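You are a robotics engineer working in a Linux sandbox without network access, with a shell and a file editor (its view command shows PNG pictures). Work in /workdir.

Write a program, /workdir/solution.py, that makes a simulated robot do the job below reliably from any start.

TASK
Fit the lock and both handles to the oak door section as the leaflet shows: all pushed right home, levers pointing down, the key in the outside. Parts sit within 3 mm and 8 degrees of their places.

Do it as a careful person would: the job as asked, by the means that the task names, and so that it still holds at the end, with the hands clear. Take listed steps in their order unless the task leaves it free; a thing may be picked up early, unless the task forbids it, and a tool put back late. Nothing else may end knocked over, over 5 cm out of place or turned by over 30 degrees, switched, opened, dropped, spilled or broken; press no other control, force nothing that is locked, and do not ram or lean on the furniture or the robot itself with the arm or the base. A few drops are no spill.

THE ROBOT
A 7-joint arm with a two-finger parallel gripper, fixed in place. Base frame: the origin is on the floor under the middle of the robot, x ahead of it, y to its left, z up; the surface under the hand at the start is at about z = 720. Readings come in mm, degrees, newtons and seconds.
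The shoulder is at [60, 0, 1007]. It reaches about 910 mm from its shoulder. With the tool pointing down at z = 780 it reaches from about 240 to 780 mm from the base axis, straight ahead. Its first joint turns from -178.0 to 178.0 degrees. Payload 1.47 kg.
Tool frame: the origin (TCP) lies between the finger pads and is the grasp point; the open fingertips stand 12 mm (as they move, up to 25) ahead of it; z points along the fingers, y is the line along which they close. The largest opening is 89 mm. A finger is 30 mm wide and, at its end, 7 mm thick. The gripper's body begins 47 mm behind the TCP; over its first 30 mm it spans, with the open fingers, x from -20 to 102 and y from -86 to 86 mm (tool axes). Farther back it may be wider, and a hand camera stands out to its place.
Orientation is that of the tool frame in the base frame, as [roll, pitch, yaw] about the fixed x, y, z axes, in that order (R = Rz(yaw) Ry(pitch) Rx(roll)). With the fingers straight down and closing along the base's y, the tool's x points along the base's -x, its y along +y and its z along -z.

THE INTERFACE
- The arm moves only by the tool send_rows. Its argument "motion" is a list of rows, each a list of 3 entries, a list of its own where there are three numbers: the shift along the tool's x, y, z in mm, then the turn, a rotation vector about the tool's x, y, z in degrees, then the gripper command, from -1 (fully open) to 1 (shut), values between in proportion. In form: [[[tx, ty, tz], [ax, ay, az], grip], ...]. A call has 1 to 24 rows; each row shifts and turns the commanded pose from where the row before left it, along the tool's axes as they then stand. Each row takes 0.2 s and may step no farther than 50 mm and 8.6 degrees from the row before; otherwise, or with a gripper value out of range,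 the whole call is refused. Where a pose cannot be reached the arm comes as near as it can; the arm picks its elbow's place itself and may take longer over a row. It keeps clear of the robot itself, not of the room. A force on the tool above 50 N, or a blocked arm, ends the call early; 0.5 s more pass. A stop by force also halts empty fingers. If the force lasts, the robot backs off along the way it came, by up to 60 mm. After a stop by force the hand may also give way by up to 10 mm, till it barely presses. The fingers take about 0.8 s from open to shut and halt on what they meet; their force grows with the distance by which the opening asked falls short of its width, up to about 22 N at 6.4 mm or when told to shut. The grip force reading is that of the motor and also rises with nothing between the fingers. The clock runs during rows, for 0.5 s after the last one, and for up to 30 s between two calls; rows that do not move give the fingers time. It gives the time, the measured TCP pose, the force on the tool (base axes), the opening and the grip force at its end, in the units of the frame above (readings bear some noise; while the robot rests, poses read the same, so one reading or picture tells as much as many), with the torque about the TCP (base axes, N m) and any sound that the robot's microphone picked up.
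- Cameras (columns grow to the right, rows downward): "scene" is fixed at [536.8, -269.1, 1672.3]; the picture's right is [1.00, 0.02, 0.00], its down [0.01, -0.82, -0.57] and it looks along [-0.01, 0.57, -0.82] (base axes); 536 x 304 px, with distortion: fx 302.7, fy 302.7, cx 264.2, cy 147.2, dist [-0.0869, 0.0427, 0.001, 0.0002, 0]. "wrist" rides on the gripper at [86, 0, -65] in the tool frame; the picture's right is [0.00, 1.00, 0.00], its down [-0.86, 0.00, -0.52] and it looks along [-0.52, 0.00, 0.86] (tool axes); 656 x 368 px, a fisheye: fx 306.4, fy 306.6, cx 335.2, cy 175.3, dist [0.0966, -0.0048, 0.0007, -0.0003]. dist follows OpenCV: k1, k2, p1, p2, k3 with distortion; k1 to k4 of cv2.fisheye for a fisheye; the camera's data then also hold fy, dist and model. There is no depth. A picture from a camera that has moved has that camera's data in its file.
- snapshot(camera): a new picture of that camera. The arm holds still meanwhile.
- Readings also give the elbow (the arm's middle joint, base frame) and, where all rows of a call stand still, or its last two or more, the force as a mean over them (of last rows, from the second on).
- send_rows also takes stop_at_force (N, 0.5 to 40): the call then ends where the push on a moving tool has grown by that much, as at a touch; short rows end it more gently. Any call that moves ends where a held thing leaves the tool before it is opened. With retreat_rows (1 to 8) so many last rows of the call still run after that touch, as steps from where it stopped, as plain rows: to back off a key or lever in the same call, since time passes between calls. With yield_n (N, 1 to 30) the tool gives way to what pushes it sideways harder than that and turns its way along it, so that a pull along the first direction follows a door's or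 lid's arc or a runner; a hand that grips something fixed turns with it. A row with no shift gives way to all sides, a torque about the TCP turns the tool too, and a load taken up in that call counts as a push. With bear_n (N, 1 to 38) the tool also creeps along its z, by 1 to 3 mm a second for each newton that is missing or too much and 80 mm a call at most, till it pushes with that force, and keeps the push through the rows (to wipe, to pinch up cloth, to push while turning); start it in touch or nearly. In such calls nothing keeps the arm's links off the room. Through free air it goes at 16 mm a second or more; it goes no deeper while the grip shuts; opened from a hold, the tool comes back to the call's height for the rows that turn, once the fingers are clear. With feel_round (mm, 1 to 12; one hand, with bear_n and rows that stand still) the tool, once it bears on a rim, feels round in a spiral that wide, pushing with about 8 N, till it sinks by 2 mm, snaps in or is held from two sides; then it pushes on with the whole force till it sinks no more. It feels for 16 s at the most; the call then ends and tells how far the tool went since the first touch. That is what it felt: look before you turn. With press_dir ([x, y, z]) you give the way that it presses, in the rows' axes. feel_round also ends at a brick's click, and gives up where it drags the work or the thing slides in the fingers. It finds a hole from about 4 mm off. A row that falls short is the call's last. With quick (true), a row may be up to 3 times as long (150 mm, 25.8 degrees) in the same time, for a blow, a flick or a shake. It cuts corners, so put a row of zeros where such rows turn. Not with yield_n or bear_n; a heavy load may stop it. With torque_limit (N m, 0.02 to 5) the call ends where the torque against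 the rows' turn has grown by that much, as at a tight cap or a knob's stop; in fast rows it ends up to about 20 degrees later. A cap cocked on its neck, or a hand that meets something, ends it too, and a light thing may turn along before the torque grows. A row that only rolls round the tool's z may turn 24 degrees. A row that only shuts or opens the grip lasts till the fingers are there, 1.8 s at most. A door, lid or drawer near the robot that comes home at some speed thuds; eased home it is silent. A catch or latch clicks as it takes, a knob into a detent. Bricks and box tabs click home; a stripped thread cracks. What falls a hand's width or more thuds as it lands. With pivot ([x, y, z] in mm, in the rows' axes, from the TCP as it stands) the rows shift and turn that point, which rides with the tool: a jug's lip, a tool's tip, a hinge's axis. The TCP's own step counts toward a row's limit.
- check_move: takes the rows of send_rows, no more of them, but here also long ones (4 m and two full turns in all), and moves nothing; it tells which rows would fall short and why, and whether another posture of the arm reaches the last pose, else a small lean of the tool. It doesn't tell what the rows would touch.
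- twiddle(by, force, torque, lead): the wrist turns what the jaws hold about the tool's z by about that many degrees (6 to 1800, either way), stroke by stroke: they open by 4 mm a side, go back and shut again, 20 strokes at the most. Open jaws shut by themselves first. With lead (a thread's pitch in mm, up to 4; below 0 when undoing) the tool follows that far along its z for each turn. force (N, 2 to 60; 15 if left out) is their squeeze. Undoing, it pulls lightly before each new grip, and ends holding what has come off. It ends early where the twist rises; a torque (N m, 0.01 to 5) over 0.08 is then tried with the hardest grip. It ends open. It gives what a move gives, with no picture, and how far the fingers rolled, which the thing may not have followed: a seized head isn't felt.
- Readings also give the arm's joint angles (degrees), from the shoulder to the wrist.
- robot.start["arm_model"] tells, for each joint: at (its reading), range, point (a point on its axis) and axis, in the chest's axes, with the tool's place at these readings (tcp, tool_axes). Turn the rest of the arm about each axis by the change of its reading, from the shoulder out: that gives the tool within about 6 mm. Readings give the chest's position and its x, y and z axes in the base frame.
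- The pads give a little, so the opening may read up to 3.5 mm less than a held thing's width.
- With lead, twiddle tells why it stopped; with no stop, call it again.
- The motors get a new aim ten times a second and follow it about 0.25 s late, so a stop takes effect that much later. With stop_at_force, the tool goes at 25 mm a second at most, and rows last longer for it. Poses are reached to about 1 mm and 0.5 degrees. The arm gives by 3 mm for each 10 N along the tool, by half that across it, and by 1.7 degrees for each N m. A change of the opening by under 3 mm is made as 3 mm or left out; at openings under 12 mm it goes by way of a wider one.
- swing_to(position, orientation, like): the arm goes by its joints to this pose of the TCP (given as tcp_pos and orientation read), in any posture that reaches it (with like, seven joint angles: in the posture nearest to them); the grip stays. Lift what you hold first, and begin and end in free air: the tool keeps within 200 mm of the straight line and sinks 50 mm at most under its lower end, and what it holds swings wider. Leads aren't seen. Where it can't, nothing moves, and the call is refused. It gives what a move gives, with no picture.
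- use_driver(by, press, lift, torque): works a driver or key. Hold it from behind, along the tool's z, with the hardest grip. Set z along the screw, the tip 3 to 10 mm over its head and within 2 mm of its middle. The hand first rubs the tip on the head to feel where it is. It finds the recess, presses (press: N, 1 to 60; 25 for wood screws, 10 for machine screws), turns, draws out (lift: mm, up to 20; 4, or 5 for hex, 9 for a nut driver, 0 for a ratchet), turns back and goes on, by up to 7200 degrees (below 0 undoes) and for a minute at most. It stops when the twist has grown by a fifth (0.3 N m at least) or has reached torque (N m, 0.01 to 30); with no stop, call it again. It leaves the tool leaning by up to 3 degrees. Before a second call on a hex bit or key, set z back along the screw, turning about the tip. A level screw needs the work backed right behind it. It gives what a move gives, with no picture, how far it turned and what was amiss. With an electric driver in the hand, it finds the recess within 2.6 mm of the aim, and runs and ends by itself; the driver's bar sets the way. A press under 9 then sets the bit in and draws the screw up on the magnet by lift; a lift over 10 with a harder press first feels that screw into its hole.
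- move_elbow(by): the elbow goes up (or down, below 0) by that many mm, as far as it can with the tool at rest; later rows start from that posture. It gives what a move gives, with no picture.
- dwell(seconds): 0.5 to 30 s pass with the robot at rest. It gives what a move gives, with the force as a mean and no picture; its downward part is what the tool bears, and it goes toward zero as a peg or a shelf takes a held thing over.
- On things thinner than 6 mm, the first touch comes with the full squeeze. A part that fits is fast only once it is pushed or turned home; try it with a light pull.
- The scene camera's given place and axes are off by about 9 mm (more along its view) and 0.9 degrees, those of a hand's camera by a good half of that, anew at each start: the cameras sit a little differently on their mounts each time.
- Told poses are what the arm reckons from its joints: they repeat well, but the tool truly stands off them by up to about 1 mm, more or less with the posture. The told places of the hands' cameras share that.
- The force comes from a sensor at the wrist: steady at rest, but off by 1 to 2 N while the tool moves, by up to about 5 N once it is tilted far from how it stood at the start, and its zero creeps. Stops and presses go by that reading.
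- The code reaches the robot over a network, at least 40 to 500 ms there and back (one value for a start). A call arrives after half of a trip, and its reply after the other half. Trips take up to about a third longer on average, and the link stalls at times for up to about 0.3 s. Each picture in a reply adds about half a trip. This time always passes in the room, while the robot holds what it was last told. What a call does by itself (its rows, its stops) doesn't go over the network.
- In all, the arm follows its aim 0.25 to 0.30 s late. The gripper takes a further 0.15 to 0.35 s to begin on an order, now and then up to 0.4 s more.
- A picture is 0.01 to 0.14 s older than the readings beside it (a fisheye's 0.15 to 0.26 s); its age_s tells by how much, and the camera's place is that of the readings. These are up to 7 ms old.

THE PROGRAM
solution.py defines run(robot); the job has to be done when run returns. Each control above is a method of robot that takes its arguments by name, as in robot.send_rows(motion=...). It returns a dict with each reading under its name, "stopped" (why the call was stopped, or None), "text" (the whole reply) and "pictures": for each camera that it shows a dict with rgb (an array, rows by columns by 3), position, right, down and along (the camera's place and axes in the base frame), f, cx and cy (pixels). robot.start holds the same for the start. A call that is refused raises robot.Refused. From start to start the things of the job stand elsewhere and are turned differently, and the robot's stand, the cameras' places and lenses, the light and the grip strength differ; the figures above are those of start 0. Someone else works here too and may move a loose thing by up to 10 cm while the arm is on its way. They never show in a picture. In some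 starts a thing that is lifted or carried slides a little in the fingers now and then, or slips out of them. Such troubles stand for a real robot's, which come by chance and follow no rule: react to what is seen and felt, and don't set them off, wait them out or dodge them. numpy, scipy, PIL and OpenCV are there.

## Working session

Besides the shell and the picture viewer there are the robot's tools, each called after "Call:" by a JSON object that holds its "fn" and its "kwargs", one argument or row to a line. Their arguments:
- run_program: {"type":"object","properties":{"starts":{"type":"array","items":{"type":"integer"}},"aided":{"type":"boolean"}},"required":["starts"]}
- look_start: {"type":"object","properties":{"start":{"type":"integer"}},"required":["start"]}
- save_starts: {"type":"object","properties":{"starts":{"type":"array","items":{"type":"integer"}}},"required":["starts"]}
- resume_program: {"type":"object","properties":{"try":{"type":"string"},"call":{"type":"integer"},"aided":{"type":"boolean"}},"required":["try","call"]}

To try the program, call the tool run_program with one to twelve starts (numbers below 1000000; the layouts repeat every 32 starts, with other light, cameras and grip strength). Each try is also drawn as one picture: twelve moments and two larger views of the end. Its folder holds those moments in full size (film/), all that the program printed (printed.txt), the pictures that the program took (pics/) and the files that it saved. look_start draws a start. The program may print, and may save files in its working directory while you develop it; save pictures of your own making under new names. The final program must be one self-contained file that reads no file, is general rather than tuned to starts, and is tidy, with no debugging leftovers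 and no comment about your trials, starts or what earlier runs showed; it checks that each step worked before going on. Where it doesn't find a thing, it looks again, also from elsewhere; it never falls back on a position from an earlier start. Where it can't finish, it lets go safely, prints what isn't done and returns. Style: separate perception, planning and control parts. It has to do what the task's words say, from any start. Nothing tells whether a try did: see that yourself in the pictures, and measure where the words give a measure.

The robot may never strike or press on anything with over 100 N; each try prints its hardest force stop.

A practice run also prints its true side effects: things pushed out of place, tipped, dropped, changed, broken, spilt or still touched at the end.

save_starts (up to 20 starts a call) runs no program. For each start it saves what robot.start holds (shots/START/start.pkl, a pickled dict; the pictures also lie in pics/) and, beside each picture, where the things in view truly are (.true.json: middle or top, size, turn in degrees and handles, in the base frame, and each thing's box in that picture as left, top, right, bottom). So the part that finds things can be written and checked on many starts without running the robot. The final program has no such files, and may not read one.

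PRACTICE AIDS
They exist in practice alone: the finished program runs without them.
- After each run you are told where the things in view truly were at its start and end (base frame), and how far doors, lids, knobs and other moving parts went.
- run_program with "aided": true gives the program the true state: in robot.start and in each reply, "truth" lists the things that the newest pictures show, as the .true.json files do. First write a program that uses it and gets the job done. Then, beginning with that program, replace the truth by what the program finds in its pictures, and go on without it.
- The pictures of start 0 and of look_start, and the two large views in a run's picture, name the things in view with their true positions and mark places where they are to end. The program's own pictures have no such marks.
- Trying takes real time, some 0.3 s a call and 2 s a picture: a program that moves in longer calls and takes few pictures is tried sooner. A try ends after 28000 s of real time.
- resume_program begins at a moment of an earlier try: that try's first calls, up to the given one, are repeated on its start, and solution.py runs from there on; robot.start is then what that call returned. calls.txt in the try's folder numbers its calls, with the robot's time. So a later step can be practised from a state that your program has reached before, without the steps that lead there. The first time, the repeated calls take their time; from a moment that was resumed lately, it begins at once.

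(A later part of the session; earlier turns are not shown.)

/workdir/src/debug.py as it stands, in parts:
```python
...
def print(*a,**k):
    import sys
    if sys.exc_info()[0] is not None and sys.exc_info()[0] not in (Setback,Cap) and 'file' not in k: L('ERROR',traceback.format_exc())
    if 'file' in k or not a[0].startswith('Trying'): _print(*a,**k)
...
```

```bash
cd /workdir && sed -n 1761,2200p solution.py
```

```text
            return Thing(hand_shape(round(opening)), T).clearance(part, self.gap(T, opening, obstacles, limit)) if limit > LEAST_GAP else 0

        tight, best = self.gap(tool, width, obstacles, 4), None
        aways = [(-tool[:3, 2], 0), (Z, 0.05), *((tool[:3, :3] @ unit(lean - 4.5 * Z), 0.6) for lean in (X, -X, Y, -Y))]
        for opening in np.minimum(openings, FULL_OPENING):
            near = room(tool, opening, tight)
            for away, cost in aways if near > LEAST_GAP else ():
                poses, gap = [raised(tool, length * away) for length in (0, 8, 20, 38, APPROACH)], near
                cost += (openings[0] - opening) / 30
                if best is None or cost + (4 - gap) / 2.5 < best.cost - 0.04:
                    for T in poses[1:]:
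                        gap = room(T, opening, gap)
                    cost += (4 - gap) / 2.5
                    if gap > LEAST_GAP and (best is None or cost < best.cost) and self.arm_is_free(poses[::4], obstacles):
                        best = Stance(tool, away, opening, cost)
        return best

    def lifts(self, part, obstacles):
        """The shifts by which the part comes free: straight up, and aslant."""
        def room(way):
            return min(Thing(part.shape, raised(part.T, way)).clearance(other, 0) for other in obstacles)

        least, up = room(0 * Z) - 1.5, self.scene.lift_needed(part) * Z
        ways = [up] + [up + lean * level(angle + turn_by) for lean in (15, 60) for turn_by in (0, 45) for angle in range(0, 360, 90)]
        free = (way for way in ways if all(room(share * way) >= least for share in (0.1, 0.25, 0.5, 1)))
        return list(itertools.islice(free, 5)) or [up]

    def taking(self, part, grip, lifts, obstacles):
        tool = part.T @ grip.tool
        stance = self.stance(tool, part, grip.width, grip.width + np.array([16, 9, 5]), obstacles)
        for lift in lifts if stance else ():
            way_up = [raised(tool, share * lift) for share in (0.3, 0.6, 1)]
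            if all(self.gap(T, grip.width, obstacles, 1) >= 1 for T in way_up) and self.arm_is_free(way_up[-1:], obstacles):
                stance.lift = lift
                return stance
        return None

    def leaving(self, kind, grip, site, obstacles):
        least_short, most_short = (FITTINGS[kind].least_short, FITTINGS[kind].most_short) if site.home is not None else (0, 0)
        for short in np.arange(least_short, most_short + 0.1, 1.0):
            T = raised(site.T, -short * site.way)
            if short == most_short or self.gap(T @ grip.tool, grip.width, obstacles, 1.5) >= 1.5:
                break
        stance = self.stance(T @ grip.tool, Thing(kind.shape, T), grip.width, (grip.width + 9,), obstacles)
        way_in = [raised(site.T @ grip.tool, -length * site.way) for length in np.linspace(short + 4, site.depth + 20, 4)]
        if stance is None or any(self.gap(T, grip.width, obstacles, 1) < 1 for T in way_in) or not self.arm_is_free(way_in[-1:], obstacles):
            return None
        if site.sideways and any(self.gap(T @ grip.tool, grip.width, [self.scene.door], 1.5) < 1.5 for T, _ in self.soundings(kind, site)):
            return None
        stance.short, stance.cost = short, stance.cost + short / max(most_short, 1)
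        return stance

    def strain(self, tools, widths):
        """The cost of these tool poses, by their steepness and a low wrist; endless where the hand would dip into the bench."""
        up, corners = tools[:, 2, :3], np.concatenate([solid.corners for solid in hand_shape(0).solids[6:]])
        tips = up[:, 2] * fingertip(widths) - np.abs(up[:, 0]) * PAD_HALF - np.abs(up[:, 1]) * (widths / 2 + 7.5)
        clear = tools[:, 2, 3] + np.minimum(tips, (up @ corners.T).min(1)) > self.scene.height + LEAST_GAP
        wrist = tools[:, 2, 3] - WRIST_LENGTH * up[:, 2] - self.scene.height
        return np.where(clear & (steepness(tools) < 100), (steepness(tools) / 45) ** 2 + (130 - wrist).clip(0) / 20, np.inf)

    def grips(self, part):
        """The part's grips, but for those much like the ones that have just failed."""
        return [grip for grip in FITTINGS[part.kind].grips
                if all(np.trace(grip.tool.T[:3, :3] @ failed.tool[:3, :3]) < 2.85 for failed in part.failed[-2:])]

    def grip_costs(self, part, grips):
        tools, widths = np.array([grip.tool for grip in grips]), np.array([grip.width for grip in grips])
        return np.array([grip.cost for grip in grips]) + (0 if part is None else self.strain(part.T @ tools, widths))

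    def pairs(self, part, sites, grips, take):
        """Yield (least cost, site, grip) for all that the arm reaches, the cheapest first; the part is None if it is held."""
        costs = self.grip_costs(part, grips)
        grips, costs = list(itertools.compress(grips, np.isfinite(costs))), costs[np.isfinite(costs)]
        tools, widths = np.reshape([grip.tool for grip in grips], (-1, 4, 4)), np.array([grip.width for grip in grips])
        ends = np.array([site.T @ tools for site in sites])
        costs = np.array([costs + site.cost + self.strain(poses, widths) for site, poses in zip(sites, ends)])
        costs[np.einsum("sgij,j,si->sg", ends[..., :3, :3], self.mount.T[:3, 3], [site.way for site in sites]) > 20] = np.inf
        order = np.transpose(np.unravel_index(np.argsort(costs, None)[:np.isfinite(costs).sum()], costs.shape))
        possible, known = np.ones(len(grips), bool), np.full(len(grips), part is None)
        while len(order := order[possible[order[:, 1]]]):
            new = np.unique(order[:100, 1][~known[order[:100, 1]]])
            if len(new):
                possible[new], known[new] = self.postures(part.T @ tools[new])[1], True
                continue
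            batch, order = order[:100], order[100:]
            for s, k in batch[self.postures(ends[batch[:, 0], batch[:, 1]])[1]]:
                possible[k] = part is None or take(grips[k]) is not None
                yield costs[s, k], sites[s], grips[k] if possible[k] else None

    def best_move(self, part, sites, grips, obstacles, held, rivals, onward=lambda site: 0):
        """The cheapest of the first few ways to bring the part to one of the sites; onward tells the cost from a site on."""
        lifts = [] if held else self.lifts(part, obstacles)
        take = lru_cache(None)(lambda grip: None if held else self.taking(part, grip, lifts, obstacles))
        moves, rests, pairs = [], {}, self.pairs(None if held else part, sites, grips, take) if sites and grips else ()
        for cost, site, grip in itertools.islice(pairs, 2500 if rivals == 1 else 12000):
            if len(moves) >= rivals or len(rests) > 24:
                break
            if grip and np.isfinite(rests.get(site, 0)):
                leave = self.leaving(part.kind, grip, site, obstacles)
                if leave and site not in rests:
                    rests[site] = onward(site)
                if leave and np.isfinite(rests[site]):
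                    moves.append(Move(grip, take(grip), site, leave, cost + leave.cost + rests[site] + (0 if held else take(grip).cost)))
        return min(moves, key=lambda move: move.cost, default=None)

    def homes(self, kind):
        """The sites in the door that still lack a part of this kind."""
        door, taken = self.scene.door, [item.home for item in self.scene.of(kind)]
        return [Site(home @ twin, door, sign * (door.T @ home)[:3, :3] @ kind.entry, FITTINGS[kind].depth, home=k)
                for k, home in enumerate(self.scene.homes(kind)) if k not in taken
                for twin in kind.twins for sign in (1, -1)[:1 + kind.through]]

    def entered(self, part):
        """The home that the part has begun to go into, or None."""
        return next((site.home for site in self.homes(part.kind) if np.all(np.less(gap_between(site.T, part.T), (site.depth, 6)))), None)

    def vacant(self, part, sites):
        others = [other for other in self.scene.without(part) if other.kind in PARTS + LEAFLETS and other.home is None]
        return [site for site in sites if all(Thing(part.shape, site.T).clearance(other, 6) >= 6 for other in others)]

    def bench_sites(self, part, attitudes):
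        """Sites at free spots of the bench; the later spots and attitudes count for less."""
        return self.vacant(part, [Site(shift(spot) @ T, cost=0.1 * n + 0.3 * (k // 2))
                                  for n, spot in enumerate(self.scene.free_spots(part, 3))
                                  for k, attitude in enumerate(attitudes) for T in resting(part.shape, [attitude], 30)])

    def stations(self, part):
        """Sites where the part can be set down to be taken anew, this time as it has to be held."""
        kind, sites = part.kind, []
        if kind is ROSE:
            return self.bench_sites(part, [turn(Y, facets * FACET) @ twin for facets in (0, -1, 1, -2, 2) for twin in kind.twins])
        if kind not in (LOCK, LEVER):
            return self.open_sites(part)
        for board in self.scene.of(*BOARDS):
            sites += [Site(T, board, depth=58 if kind is LEVER else 28) for T in board.kind.holders.get(kind, ())]
        if kind is LOCK and not self.scene.fitted():
            sites += [Site(shift(0, 0, 6.5) @ turn(Z, a) @ turn(X, b) @ shift(0, 0, 35), self.scene.door, cost=1.0)
                      for a in (0, 180) for b in (-90, 90)]
        return self.vacant(part, sites)

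    def open_sites(self, part):
        """Sites where the part would lie much as it does now, but with room all round. A plate is laid flat, lest it roll off."""
        steady = part.kind.attitudes[:1] if part.kind is PLATE else part.kind.attitudes
        attitudes = {tuple(T[2].round(2) + 0): T for T in (attitude @ twin for attitude in steady for twin in part.kind.twins)}
        return self.bench_sites(part, sorted(attitudes.values(), key=lambda T: -T[2, :3] @ part.T[2, :3])[:2])

    def next_move(self, part, grip=None, stops=2, at=None):
        """The part's next move on its way into the door, with so many stops at most; None if there is none.

        grip is the one in which it is held by now; at is a pose for a rough plan from there.
        """
        held, start, obstacles = grip is not None, part if at is None else Item(part.kind, at), self.obstacles(part)
        grips, rough = [grip] if held else self.grips(start), at is not None
        move = self.best_move(start, self.vacant(part, self.homes(part.kind)), [grip for grip in grips if grip.exact], obstacles, held, 1 if rough else 30)
        for later, sites in enumerate((self.stations, self.open_sites)[:stops]):
            def onward(site):
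                rest = self.next_move(part, None, later, site.T)
                return np.inf if rest is None else rest.cost + REGRIP_COST

            if move is None or move.cost > (2 * later + 1) * (REGRIP_COST + 2):
                detour = self.best_move(start, sites(part), grips, obstacles, held, 1 if rough else (8, 2)[later], onward)
                move = min(filter(None, (move, detour)), key=lambda move: move.cost, default=None)
        return move

    def carry_on(self, part, grip, move):
        """The move as planned, with the grip as it has turned out; failing that, a new one."""
        obstacles = self.obstacles(part)
        return self.best_move(part, [move.site], [grip], obstacles, True, 1) or self.next_move(part, grip)

    def clearing(self, part, way=0 * Z):
        """A move that merely takes the part, once shifted this way, with any grip that serves; None if there is none."""
        grips, obstacles, part = self.grips(part), self.obstacles(part), Item(part.kind, raised(part.T, way))
        costs, lifts = self.grip_costs(part, grips), self.lifts(part, obstacles)
        order = np.argsort(costs)[:np.isfinite(costs).sum()]
        for k in order[self.postures([part.T @ grips[k].tool for k in order])[1]] if len(order) else ():
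            if take := self.taking(part, grips[k], lifts, obstacles):
                return Move(grips[k], take, None, None, costs[k])
        return None

    def parking(self, part, grip, in_doubt):
        """A move that leaves the held part where it stands or lies securely, or None."""
        sites = self.open_sites(part) + ([] if in_doubt else self.stations(part))
        return self.best_move(part, sites, [grip], self.obstacles(part), True, 8)

    def ways_out(self, part):
        """Level shifts by which the part can slide to where it has more room; first those after which it can be taken."""
        obstacles, outline, middle = self.obstacles(part), apply(part.T, part.shape.outline[::3]), part.centre
        walls = np.concatenate([apply(other.T, other.shape.outline) for other in obstacles])
        walls = walls[walls[:, 2] > outline[:, 2].min() + 3]
        least = min(part.clearance(other, 0) for other in obstacles) - 1

        def worth(way):
            gaps = cdist((outline + way)[:, :2], walls[:, :2]) - 0.15 * (walls[:, 2] - middle[2]).clip(0)
            room = min(gaps.min(), 30) + min(self.scene.inland(middle + way) - 80, 0)
            return room - 0.1 * np.linalg.norm(way) - 0.3 * max(0, abs(np.linalg.norm((middle + way)[:2]) - 530) - 170)

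        ways = sorted((length * level(angle) for length in (25, 45, 80, 120) for angle in range(0, 360, 20)), key=worth, reverse=True)
        farthest = max(720, np.linalg.norm(middle[:2]))
        free = (way for way in ways if np.linalg.norm((middle + way)[:2]) < farthest
                and all(Thing(part.shape, raised(part.T, share * way + Z)).clearance(other, 0) >= least
                        for share in (0.1, 0.25, 0.5, 0.75, 1) for other in obstacles))
        return sorted(itertools.islice(free, 20), key=lambda way: self.clearing(part, way) is None)

    def nudges(self, part, ways, on_top):
        """Yield (tool pose, shift) for pushing the part one of these ways with the shut fingers, or for dragging it by its top."""
        obstacles, spheres = self.obstacles(part), part.shape.spheres
        middle = apply(part.T, spheres[np.argmax(spheres[:, 3]), :3]) * (1, 1, 0)
        outline, headings = apply(part.T, part.shape.outline), []
        leans = [-Z, *(lean * level(heading(middle) + angle) - Z for lean in (0.3, 0.7) for angle in range(0, 360, 45))]
        for way in ways:
            ahead, aside = unit(way), np.cross(Z, unit(way))
            if any(ahead @ earlier > 0.8 for earlier in headings):
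                continue
            lane = outline[np.abs((outline - middle) @ aside) < PAD_HALF]
            rear, low, top = ((lane - middle) @ ahead).min(), lane[:, 2].min(), lane[:, 2].max()
            tips = ([middle + offset + top * Z for offset in (0 * Z, 7 * ahead, 7 * aside, -7 * aside)] if on_top else
                    [middle + (rear - back) * ahead + height * Z for height in np.linspace(low + 2, top - 4, 3) for back in (10, 18)])
            starts = [frame(tip - fingertip(0) * unit(lean), x, lean) for tip in tips for lean in leans for x in (aside, -aside, ahead, -ahead)]
            starts, shove = [raised(T, (PAD_HALF * abs(T[2, 0]) + 7.5 * abs(T[2, 1])) * Z) for T in starts], way + 8 * (not on_top) * ahead
            for T in itertools.compress(starts, self.postures(starts)[1] & self.postures([raised(T, shove) for T in starts])[1]):
                poses = [raised(T, offset) for offset in (0 * Z, shove / 2, shove, 25 * Z, APPROACH * Z, shove + APPROACH * Z)]
                if (all(self.gap(P, 0, obstacles, 1) >= 1 for P in poses) and self.arm_is_free(poses[::2], obstacles)
                        and (on_top or all(Thing(hand_shape(0), P).clearance(part, 1) >= 1 for P in (T, poses[3])))):
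                    headings.append(ahead)
                    yield T, shove
                    break

    def over_free_spots(self, part, held, opening):
        """Poses of the tool that hold the part a little over free spots of the bench, first those from which it has the least to fall."""
        def lowest(T):
            return apply(T @ held, part.shape.outline)[:, 2].min()

        leans = [turn(X, 180) @ turn(Y, angle) for angle in (0, -20, 20, -40, 40, -60, 60)]
        leans = [T for T in leans if apply(T, hand_shape(round(opening + 12)).outline)[:, 2].min() > lowest(T) + 3] or leans[:1]
        leans.sort(key=lambda T: apply(T @ held, part.shape.centre)[2] - lowest(T) + steepness(T) / 6)
        for lean, spot, swing in itertools.product(leans, self.scene.free_spots(part, 3), (0, 60, -60, 120, -120)):
            T = turn(Z, heading(spot) + swing) @ lean
            T = raised(T, spot - np.r_[apply(T @ held, part.shape.centre)[:2], lowest(T)])
            if self.arm_is_free([T], self.obstacles(part)):
                yield raised(T, APPROACH * Z)

    def soundings(self, kind, site):
        """Poses of the part with its leading end, or each peg in turn, on the door's top; with each, the point that touches."""
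        fitting, door = FITTINGS[kind], self.scene.door.T
        up, across = door[:3, 2], np.cross(site.way, door[:3, 2])
        for side in (-1, 1) if fitting.pegs else (0,):
            foot = side * fitting.pegs * across - OVERHANG / 2 * site.way
            point = apply(inv(site.T), site.T[:3, 3] + fitting.front * site.way - fitting.sole * up + foot)
            T = nudged(site.T, site.way, 0, 0, 8 * side)
            yield raised(T, door[:3, 3] + (OVERHANG - 22) * site.way + foot - apply(T, point)), point

    def pushing(self, part, way):
        """The opening, and the tool's poses over, before and at the end of a push that brings the part home.

        A lever hangs on the spindle so that it takes that along; if it is to slide farther on, a push that rises lifts it free.
        The key, which may bind in the cylinder, goes by stages.
        """
        fitting, home = FITTINGS[part.kind], self.scene.home_of(part)
        slack = max(0, self.scene.shortfall(part) - KEY_STAGE) if part.kind is KEY else self.scene.slack(part)
        back = apply(home, fitting.back * (1, np.sign(way @ home[:3, 1]) if part.kind.through else 1, 1))
        tip, run = fingertip(fitting.straddle), max((home - part.T)[:3, 3] @ way, 0) + (4 if part.kind is LEVER else 8)
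        if part.kind is LOCK:
            end = frame(back + tip * Z, home[:3, 0] + home[:3, 1], -Z)
        else:
            end = frame(back - PAD_HALF * way + (tip - 5) * Z, -way, -Z)
        rise = 0.15 if self.scene.unfitted(LEVER) else min(1.5, 20 / run)
        course = way + (part.kind is LEVER and not slack and part not in self.scene.fully_on) * rise * Z
        start, beyond = raised(end, -run * course), 0 if slack or part.kind.through or part.kind is KEY else 3
        return fitting.straddle, raised(start, 45 * Z), start, raised(end, (beyond - slack) * course)


# =============================================================================
# Control: the arm, the hand and the hand camera
# =============================================================================

MOST_ROWS = 24


class Setback(Exception):
    """A step went wrong in a way that calls for a new look and a new plan."""


def told_pose(reply):
    return pose(Rotation.from_euler("xyz", reply["orientation"], degrees=True).as_matrix(), reply["tcp_pos"])


class Arm:
    """Moves the tool and keeps track of it: tool is where it is, goal where the motors were last told to take it."""

    def __init__(self, robot):
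        self.robot, self.opening = robot, FULL_OPENING
        self.note(robot.start)
        view = robot.start["pictures"]["wrist"]
        self.mount = Mount(inv(self.tool) @ frame(view["position"], view["right"], view["along"]))

    def note(self, reply, goal=None, trust=0.0):
        """Take in the readings. A goal that was followed is kept, but drawn towards the measured pose by trust."""
        self.tool, self.q = told_pose(reply), np.array(reply["joint angles"], float)
        self.width, self.force = max(0.0, reply["width"]), np.array(reply["wrist_force"], float)
        give = np.array([2.5, 1.0]) + np.array([0.8, 0.2]) * max(0, np.linalg.norm(self.force) - 2)
        followed = goal is not None and not reply["stopped"] and np.all(gap_between(goal, self.tool) < give)
        self.goal = blend(goal, self.tool, trust) if followed else self.tool

    def send(self, poses, **options):
        """One call through these poses; whether it ran to its end.

        The robot takes shifts in tenths of a mm, and its joints stick in short steps.
        """
        rows, goal = [], self.goal
        for T in poses:
            step = untwist(inv(goal) @ T)
            rows.append([step[:3].round(1).tolist(), step[3:].round(2).tolist(), 1 - 2 * self.opening / FULL_OPENING])
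            goal = goal @ twist(rows[-1][0] + rows[-1][1])
        reply = self.robot.send_rows(motion=rows, **options)
        self.note(reply, None if "bear_n" in options else goal, 0.35 * (max(np.linalg.norm(row[0]) for row in rows) > 2))
        return not reply["stopped"]

    def follow(self, poses, **options):
        """Lead the tool through the poses and let it come to rest; whether it got there."""
        poses = [T for A, B in zip([self.goal, *poses], [*poses, poses[-1]]) for T in in_steps(A, B, 44, 7.5)]
        while poses:
            poses[:1] = in_steps(self.goal, poses[0], 48, 8.3)
            batch, poses = poses[:MOST_ROWS], poses[MOST_ROWS:]
            if not self.send(batch, **options) or gap_between(self.tool, batch[-1])[0] > 20:
                return False
        return True

    def go(self, leg):
        """Go along a leg: by the joints if it gives a posture and that isn't refused; whether the tool got there."""
        if leg.posture is not None:
            goal = leg.poses[-1]
            angles = Rotation.from_matrix(goal[:3, :3]).as_euler("xyz", degrees=True)
            with contextlib.suppress(self.robot.Refused):
                self.note(self.robot.swing_to(position=goal[:3, 3].tolist(), orientation=angles.tolist(), like=leg.posture.tolist()))
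                return gap_between(self.tool, goal)[0] < 20
        return self.follow(leg.poses)

    def slide(self, goal, step, force=None):
        """Go straight to the goal in steps of this length, or until the push grows by force."""
        return self.follow(in_steps(self.goal, goal, step, 3), **({"stop_at_force": force} if force else {}))

    def press(self, goal, force):
        """Push straight on to the goal, making up for how the arm gives, or until the push has grown by force; then ease off."""
        way, unloaded, aim = unit((goal - self.goal)[:3, 3]), self.force, goal
        for _ in range(5):
            left = force - max(0, (unloaded - self.force) @ way)
            if left < 1 or not self.slide(aim, 1.0, left) or (goal - self.tool)[:3, 3] @ way < 0.5:
                break
            aim = raised(self.goal, ((goal - self.tool)[:3, 3] @ way) * way)
        self.slide(self.tool, 2)

    def touch_down(self, reach, force):
        """Sink by small steps until the tool is pushed up with this force; its pose then, or None."""
        start, unloaded = self.goal, self.force[2]
        for depth in np.arange(0.5, reach, 0.5):
            self.send([raised(start, -depth * Z)])
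            if self.force[2] - unloaded > force:
                return self.tool
        return None

    def feel_in(self, way, width, force):
        """Bear on a rim along the way, feel round for the hole, and push on into it."""
        self.send([self.goal] * 2, bear_n=force, feel_round=width, press_dir=(way @ self.tool[:3, :3]).tolist())

    def rest(self, rows):
        """Hold still for so many rows; the opening then."""
        self.send([self.goal] * rows)
        return self.width

    def open_to(self, opening):
        if abs(opening - self.opening) > 0.5:
            self.opening = min(opening, FULL_OPENING)
            self.send([self.goal])
            self.send([self.goal])

    def picture(self):
        return Picture(self.robot.snapshot(camera="wrist")["pictures"]["wrist"], self.tool, self.width, self.mount)


# =============================================================================
# Control: the job
# =============================================================================

TOUCH = 4.0                         # N
PUSHES = 10, 10, 16, 25             # N, for a part that stays out
MOST_FEEDS = 9
MOST_MOVES = 90
MOST_SEARCHES = 4                   # of the whole bench, for one part
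MOST_TRIES = 14                     # at moving one part


class Job:
    """Finds the parts, and fits them one by one."""

    def __init__(self, robot):
        self.arm, self.scene, self.load, self.searches = Arm(robot), Scene(), None, 0
        self.nudged, self.troubles = Counter(), (Setback, robot.Refused, ValueError)
        self.planner = Planner(Kinematics(robot.start), self.arm.mount, self.scene)

    # ---- going and looking ----

    def travel(self, goal):
        """Go to the goal by a free way; whether there is one."""
        load = self.load and (self.load.part.shape, self.load.held)
        obstacles = self.planner.obstacles(self.load and self.load.part)
        if self.planner.gap(self.arm.tool, self.arm.width, obstacles, 0, load) < 0:
            self.arm.slide(raised(self.arm.tool, 40 * Z), 4, TOUCH)
        legs = self.planner.route(self.arm.tool, self.arm.q, goal, self.arm.width, obstacles, load)
        for leg in legs or ():
            start = self.arm.tool
            if not self.arm.go(leg):
                self.arm.slide(in_steps(self.arm.tool, start, 25, 5)[0], 3, 2 * TOUCH)
                self.arm.slide(raised(self.arm.tool, APPROACH * Z), 4, 2 * TOUCH)
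                self.feel_load()
                raise Setback("the arm was stopped on its way")
        self.feel_load()
        return legs is not None

    def go_to(self, goal):
        if not self.travel(goal):
            raise Setback("there is no free way")

    def rise(self, height):
        """Take the tool up to this height over the bench, if it is lower and there is a way."""
        if (rise := self.scene.height + height - self.arm.tool[2, 3]) > 0:
            self.travel(raised(self.arm.tool, rise * Z))

    def look_from(self, poses):
        return [self.arm.picture() for T in poses if self.travel(T)]

    def survey(self):
        """Find the door, set the camera's place by it, and find all else."""
        pictures = []
        for views, spots in self.planner.door_searches():
            pictures += self.look_from(views)
            if self.scene.find_door(spots, pictures):
                break
        else:
            raise Setback("the door section is not to be seen")
        pictures += self.look_from(self.planner.bench_views(0))
```

```bash
cd /workdir && sed -n 2201,2561p solution.py
```

```text
        self.scene.calibrate(pictures)
        self.scene.find_missing(pictures, self.scene.door.centre, BENCH_RADIUS)
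        self.scene.calibrate(pictures + self.look_from(self.planner.door_views((-1, 1))))

    def search(self, pictures=()):
        """Look for what is missing: round the place where it was lost, or else over the whole bench, each time from other places."""
        lost = list(self.scene.lost)
        self.searches = 0 if lost else self.searches + 1
        centre, radius = (np.r_[lost[0].centre[:2], self.scene.height], 250) if lost else (self.scene.door.centre, BENCH_RADIUS)
        at_door = self.scene.door.distance(centre[None], 160) < 160
        pictures = [*pictures, *self.look_from(self.planner.wide_views(centre) if lost else self.planner.bench_views(self.searches))]
        close = self.look_from(self.planner.door_views((-1, 1))) if at_door else []
        self.rise(330)
        self.scene.review(pictures + close, centre, radius)
        if not lost:
            self.scene.map_bench(pictures)
        for item in lost if close else ():
            self.scene.find_hanging(item, close)
        self.scene.find_missing(pictures + close, centre, radius, tumbled=True)
        self.scene.lost = []
        if close and self.scene.inspect(close):
            self.make_good((-1, 1))

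    def examine(self, thing, count):
        """Look closely at this thing and its neighbours, and more widely for any that are gone."""
        pictures = self.look_from(self.planner.views_round(thing, count))
        self.scene.review(pictures, thing.centre, 130)
        if self.scene.lost:
            self.search(pictures)
            raise Setback("something is not where it was")
        return pictures

    # ---- holding ----

    def feel_load(self):
        """Tell by the opening whether the load is still between the pads as it was."""
        if self.load and not self.load.in_doubt and abs(self.arm.width - self.load.contact.width) > 3.5:
            self.arm.rest(5)
            self.load.in_doubt = True
        if self.load and self.arm.width < 1.2:
            part, self.load, part.T = self.load.part, None, self.arm.tool @ self.load.held
            part.home = self.planner.entered(part)
            self.scene.forget(part)
            self.arm.open_to(12)
            raise Setback(f"the {part.kind.name} slipped from the fingers")

    def watch_load(self):
        """Take a picture, and see in it how the load sits in the fingers."""
        self.feel_load()
        picture, part = self.arm.picture(), self.load.part
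        self.load.see(picture.in_tool_frame(self.scene.without(part)))
        part.T = picture.tool @ self.load.held
        return picture

    def trust_load(self, site):
        """A load whose pose is in doubt goes nowhere but onto the bench."""
        if self.load.in_doubt and site.base is not None:
            raise Setback(f"the {self.load.part.kind.name} has moved far in the fingers")

    def held_grip(self):
        return Grip(self.load.contact, inv(self.load.held), 0.0, self.load.exact)

    def pick(self, part, move):
        take, grip = move.take, move.grip
        self.arm.open_to(take.opening)
        self.go_to(raised(take.tool, APPROACH * take.away))
        try:
            for gap, step in ((20, 4), (0, 1.0)):
                if not self.scene.confirm(part, self.arm.picture()):
                    raise Setback(f"the {part.kind.name} is not where it was")
                goal = raised(part.T @ grip.tool, gap * take.away)
                if not self.arm.slide(goal, step, TOUCH) and gap_between(self.arm.tool, goal)[0] > 2.5:
                    raise Setback(f"the hand met something on its way to the {part.kind.name}")
            self.scene.confirm(part, self.arm.picture())
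            load = Load(part, grip, self.arm.tool)
            self.arm.open_to(0)
            if abs(self.arm.width - grip.width) > 2.5:
                raise Setback(f"the fingers did not close right on the {part.kind.name}")
            load.see(self.arm.picture().in_tool_frame(self.scene.without(part)))
            if not self.arm.slide(raised(self.arm.tool, take.lift), 4, 14) and self.arm.rest(5) > 1.2:
                raise Setback(f"the {part.kind.name} does not come up")
        except Setback:
            part.failed.append(grip)
            self.let_go(take)
            raise
        self.load = load
        self.watch_load()

    def let_go(self, stance):
        self.load = None
        self.arm.open_to(stance.opening)
        self.arm.slide(raised(self.arm.tool, 12 * stance.away), 3)
        self.arm.slide(raised(self.arm.tool, (APPROACH - 12) * stance.away), 12)

    def park(self):
        """Put the load away, and make good whatever it has pushed out of place."""
        self.watch_load()
        move = self.planner.parking(self.load.part, self.held_grip(), self.load.in_doubt)
        with contextlib.suppress(Setback):
            if move is not None:
                self.put(move)
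        if self.load:
            self.set_down()
        if self.scene.fitted():
            self.make_good((-1, 1))

    def set_down(self):
        """Lower the load onto a free spot of the bench, however it comes to lie."""
        part = self.load.part
        any(self.travel(T) for T in self.planner.over_free_spots(part, self.load.held, self.arm.width))
        height = apply(self.arm.tool @ self.load.held, part.shape.outline)[:, 2].min() - self.scene.height
        self.arm.slide(raised(self.arm.tool, -(height + 10) * Z), 1.5, TOUCH)
        part.T = self.arm.tool @ self.load.held
        self.let_go(Stance(self.arm.tool, Z, self.arm.width + 12, 0))

    def nudge(self, part):
        """Push or drag the part to where the fingers have room; if that doesn't help, it goes another way."""
        self.nudged[part.kind] += 1
        ways = self.planner.ways_out(part)
        pushes, drags = ([(*nudge, on_top) for nudge in itertools.islice(self.planner.nudges(part, ways, on_top), count)]
                         for on_top, count in ((False, 2), (True, 2 * (part.kind is not LOCK))))
        if not (nudges := pushes[:1] + drags[:1] + pushes[1:] + drags[1:]):
            raise Setback(f"there is no way to get at the {part.kind.name}")
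        start, shove, on_top = nudges[(self.nudged[part.kind] - 1) // 2 % len(nudges)]
        self.arm.open_to(0)
        self.go_to(raised(start, APPROACH * Z))
        if self.arm.slide(raised(start, 4 * on_top * Z), 3, TOUCH):
            if on_top:
                self.arm.press(raised(start, -14 * Z), 4)
            before = self.arm.tool
            self.arm.slide(raised(self.arm.goal, shove - 1.3 * on_top * Z), 2, 12)
            part.T = raised(part.T, (self.arm.tool - before)[:3, 3] * (1, 1, 0) - 6 * (not on_top) * unit(shove))
        self.arm.slide(raised(self.arm.tool, APPROACH * Z), 8)

    def make_room(self, part):
        """Move the part, or one that is in its way, into the open."""
        for thing in [part, *self.scene.neighbours(part, 25)] if len(part.failed) < 3 else ():
            if thing is not part and self.planner.clearing(thing):
                self.examine(thing, 3)
            if move := self.planner.clearing(thing):
                self.pick(thing, move)
                return self.park()
        part.failed.clear()
        if not self.scene.in_holder(part):
            self.nudge(part)

    # ---- putting in ----

    def sound(self, site):
        """Touch the door's top with the load's leading end, which tells its height better than a picture."""
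        load, touches = self.load, []
        for resting, point in self.planner.soundings(load.part.kind, site):
            if not touches:
                self.go_to(raised(resting, 16 * Z) @ inv(load.held))
                self.watch_load()
                self.trust_load(site)
            self.arm.slide(raised(resting, 3 * Z) @ inv(load.held), 2, TOUCH)
            touches.append((self.arm.touch_down(8, 0.6), point))
            self.arm.slide(raised(self.arm.tool, 8 * Z), 4)
        self.arm.slide(raised(self.arm.tool, -30 * site.way), 10)
        load.touches, load.in_doubt = touches, load.in_doubt or any(tool is None for tool, _ in touches)
        self.trust_load(site)

    def aim(self, site):
        """Look at the load and the site; where the load has to go, by the arm's own reckoning."""
        picture, load = self.watch_load(), self.load
        told = picture.tool
        target = told @ inv(self.scene.register(picture, site.base)) @ self.scene.target(load.part, site, picture)
        if load.touches and site.sideways:
            heights = [apply(inv(self.scene.door.T) @ tool @ load.held, point)[2] for tool, point in load.touches]
            roll = np.degrees((heights[0] - heights[-1]) / (2 * FITTINGS[load.part.kind].pegs or 1))
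            target = nudged(target, site.way, 0, np.mean(heights) - (target - site.T)[2, 3], roll)
            load.in_doubt |= abs(np.mean(heights)) > 5
        self.trust_load(site)
        return target

    def approach(self, site):
        """Bring the load right before its site; where it has to go."""
        for _ in range(4):
            self.trust_load(site)
            if site.sideways:
                self.sound(site)
            self.go_to(raised(site.T, -(site.depth + 24) * site.way) @ inv(self.load.held))
            self.lead(self.aim(site), site, site.depth + 5, 4)
            target = self.aim(site)
            if self.load.touches or not site.sideways:
                return target
            self.lead(target, site, site.depth + 24, 4, None)
        raise Setback(f"the {self.load.part.kind.name} doesn't stay put in the fingers")

    def short_of(self, target, site):
        return (target - self.arm.tool @ self.load.held)[:3, 3] @ site.way

    def lead(self, target, site, short, step, force=TOUCH):
        """Lead the load to this far short of the target; how far short it comes to be."""
        self.arm.slide(raised(target, -short * site.way) @ inv(self.load.held), step, force)
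        return self.short_of(target, site)

    def feed(self, target, site, short, end):
        """Lead the load on from this far short of the target, slowly at first; how far short it comes to be."""
        for goal, step in ((max(end, short - 12), 0.6), (end, 1.2)):
            if short > goal and (short := self.lead(target, site, goal, step)) > goal + 1:
                break
        return short

    def work_in(self, site, end, enough, attempt):
        """Lead the load in; how far short it comes to be. A lead-in moves it as it pushes; on a rim it feels round."""
        aim, short = self.approach(site), site.depth + 5
        offset, feels = np.zeros(3), itertools.cycle(np.multiply(GROPES, 1 + 0.8 * attempt) if site.home is None else FEELS)
        feel = next(feels)
        for _ in range(MOST_FEEDS if site.depth else 1):
            target = nudged(raised(aim, offset), site.way, *feel)
            self.lead(target, site, short, 1.0, None)
            unloaded = self.arm.force
            short = self.feed(target, site, short, end)
            if enough <= short < 15 and FITTINGS[self.load.part.kind].pegs:
                self.arm.feel_in(site.way, 2, 10)
                return self.short_of(target, site)
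            if short < enough:
                break
            push = self.arm.force - unloaded
            sideways = push - (push @ site.way) * site.way
            led = np.linalg.norm(sideways) > 0.6 and (site.home is not None or short < site.depth - 5)
            if led and np.linalg.norm(offset + 0.6 * unit(sideways)) < 3:
                offset = offset + 0.6 * unit(sideways)
            else:
                feel = next(feels)
            short = self.lead(target, site, short + 2.5, 1.5, None)
            self.watch_load()
            if self.load.in_doubt:
                break
        return short

    def put(self, move):
        """Bring the load to its site, and let it go once it is borne there; whether that worked.

        The spindle slides more easily than the first lever goes on, so that lever is pressed home while it bears on it.
        """
        site, part = move.site, self.load.part
        end, enough = ((move.leave.short, FITTINGS[part.kind].most_short + 1.5) if site.home is not None else
                       (-1.5, max(3, site.depth / 5)) if site.base else (-6, 12))
        lever = part.kind is LEVER and site.home is not None
        first_lever = lever and self.scene.unfitted(LEVER) == 2
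        for attempt in range(2):
            short = self.work_in(site, 15, 17, attempt) if first_lever else self.work_in(site, end, enough, attempt)
            if first_lever and short < 17 and self.arm.touch_down(6, 2) is not None or lever and short < enough:
                self.arm.press(raised(self.arm.tool, (short - end + 3) * (site.way + 0.04 * first_lever * Z)), 10)
                short = self.short_of(site.T, site)
            if short < enough and (not site.sideways or self.arm.touch_down(6, 1.5) is not None):
                self.feel_load()
                self.scene.place(part, site, max(short, 0))
                self.let_go(move.leave)
                return True
            self.arm.slide(raised(self.arm.tool, (self.short_of(site.T, site) - site.depth - 24) * site.way), 3)
        return False

    def push(self, part, way, force):
        """Push a part that is in the door towards its home, with the fingers."""
        opening, above, start, end = self.planner.pushing(part, way)
        self.arm.open_to(opening)
        self.go_to(above)
        picture = self.arm.picture()
        bias = picture.tool.copy() @ inv(self.scene.register(picture, self.scene.door))
        if self.arm.slide(bias @ start, 4, TOUCH):
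            self.arm.press(bias @ end, force)
            part.T = self.scene.home_of(part)
            self.arm.slide(bias @ raised(end, -10 * way), 5)
        self.arm.slide(raised(self.arm.tool, APPROACH * Z), 15)

    def make_good(self, sides):
        """Look at the door from these sides, and push home whatever stands out; whether all is home."""
        pushes = Counter()
        while proud := self.scene.inspect(self.look_from(self.planner.door_views(sides))):
            carriers = [part for part in proud if part.kind.through]        # other parts ride on these
            if any(pushes[part] == len(PUSHES) for part in proud):
                return False
            for part in carriers or proud:
                self.push(part, self.scene.way_home(part), PUSHES[pushes[part]])
                pushes[part] += 1
            sides = (-1, 1)
        return True

    def advance(self, part):
        """Move the part once: into the door, or to where it can be taken better."""
        if not self.scene.reconsider(part, self.examine(part, 3)):
            raise Setback(f"what was taken for a {part.kind.name} is another part")
        move = self.planner.next_move(part) if len(part.failed) < 3 else None
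        if move is None:
            self.make_room(part)
            raise Setback(f"the fingers had no room at the {part.kind.name}")
        if move.site.base in self.scene.of(*BOARDS):
            pictures = self.examine(Thing(part.shape, move.site.T), 2)
            if self.scene.find_in_holder(move.site.base, part.kind, pictures, SURE + 0.03):
                raise Setback(f"there is a {part.kind.name} in the holder already")
        self.pick(part, move)
        move = self.planner.carry_on(part, self.held_grip(), move)
        if move is None:
            return self.park()
        if not self.put(move):
            raise Setback(f"the {part.kind.name} does not go in")
        if part.home is not None:
            if part.kind is not KEY:
                self.push(part, move.site.way, 10)
            self.make_good(self.scene.sides_of(move.site.way) if part.kind.anchor is None else (-1, 1))

    def next_step(self):
        """The kinds of part that the first unfinished step still needs."""
        return next(filter(None, ([kind for kind in kinds if self.scene.unfitted(kind)] for kinds in STEPS)), [])

    def assemble(self):
        """Work through the steps, going back to one that has come undone; whether all is home in the end."""
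        tries, failed_checks = Counter(), 0
        for _ in range(MOST_MOVES):
            kinds = self.next_step()
            loose = [part for part in self.scene.of(*kinds) if part.home is None and tries[part.kind] < MOST_TRIES * len(part.kind.homes)]
            part = min(loose, key=lambda part: (part.setbacks, not self.scene.at_door(part), kinds.index(part.kind), -part.support), default=None)
            searches = MOST_SEARCHES if any(map(self.scene.lacks, kinds)) and not part else 2 * bool(kinds)
            try:
                if self.load:
                    self.park()
                elif self.scene.lost or self.scene.missing() and self.searches < searches:
                    self.search()
                elif part:
                    tries[part.kind] += 1
                    self.advance(part)
                elif kinds or failed_checks >= 3:
                    break
                elif self.make_good((-1, 1)) and not self.next_step():
                    return True
                else:
                    raise Setback("not all parts are home")
            except self.troubles as trouble:
                print(f"Trying again: {trouble}.")
                failed_checks += not kinds
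                if part:
                    part.setbacks += 1
        return False

    def withdraw(self):
        """Leave nothing in the hand, and the hand clear."""
        with contextlib.suppress(*self.troubles):
            if self.load:
                self.set_down()
            self.rise(330)

    def run(self):
        done = False
        try:
            self.survey()
            done = self.assemble()
        except self.troubles as trouble:
            print(f"Giving up: {trouble}.")
        finally:
            self.withdraw()
            undone = [kind.name for kinds in STEPS for kind in kinds for _ in range(self.scene.unfitted(kind))]
            print("All parts are fitted and home." if done else
                  f"Not fitted: {', '.join(undone)}." if undone else "Not all parts could be pushed right home.")


def run(robot):
    Job(robot).run()
```

```bash
cd /workdir && python3 - <<'E'
import ast,re,collections
s=open('solution.py').read(); t=ast.parse(s)
words=collections.Counter(re.findall(r'[A-Za-z_]\w*',s))
defs=set()
for n in ast.walk(t):
    if isinstance(n,(ast.FunctionDef,ast.ClassDef)): defs.add(n.name)
    if isinstance(n,ast.Name) and isinstance(n.ctx,ast.Store): defs.add(n.id)
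    if isinstance(n,ast.Attribute) and isinstance(n.ctx,ast.Store): defs.add(n.attr)
print('once:',[d for d in defs if words[d]<2])
# unused locals / args
for f in ast.walk(t):
    if isinstance(f,ast.FunctionDef):
        st={n.id for n in ast.walk(f) if isinstance(n,ast.Name) and isinstance(n.ctx,ast.Store)}|{a.arg for a in f.args.args}
        ld={n.id for n in ast.walk(f) if isinstance(n,ast.Name) and isinstance(n.ctx,ast.Load)}
        u=st-ld-{'_','self'}
        if u: print(f.name,u)
print(re.findall(r'open\(|pickle|truth|debug|TODO|trial|start \d',s))
print(max(map(len,s.splitlines())))
E
cp solution.py bak/solution_final_051.py; md5sum solution.py
```

```text
once: []
[]
155
b6e38dda567da1517ca4fb801fcbd559  solution.py
```

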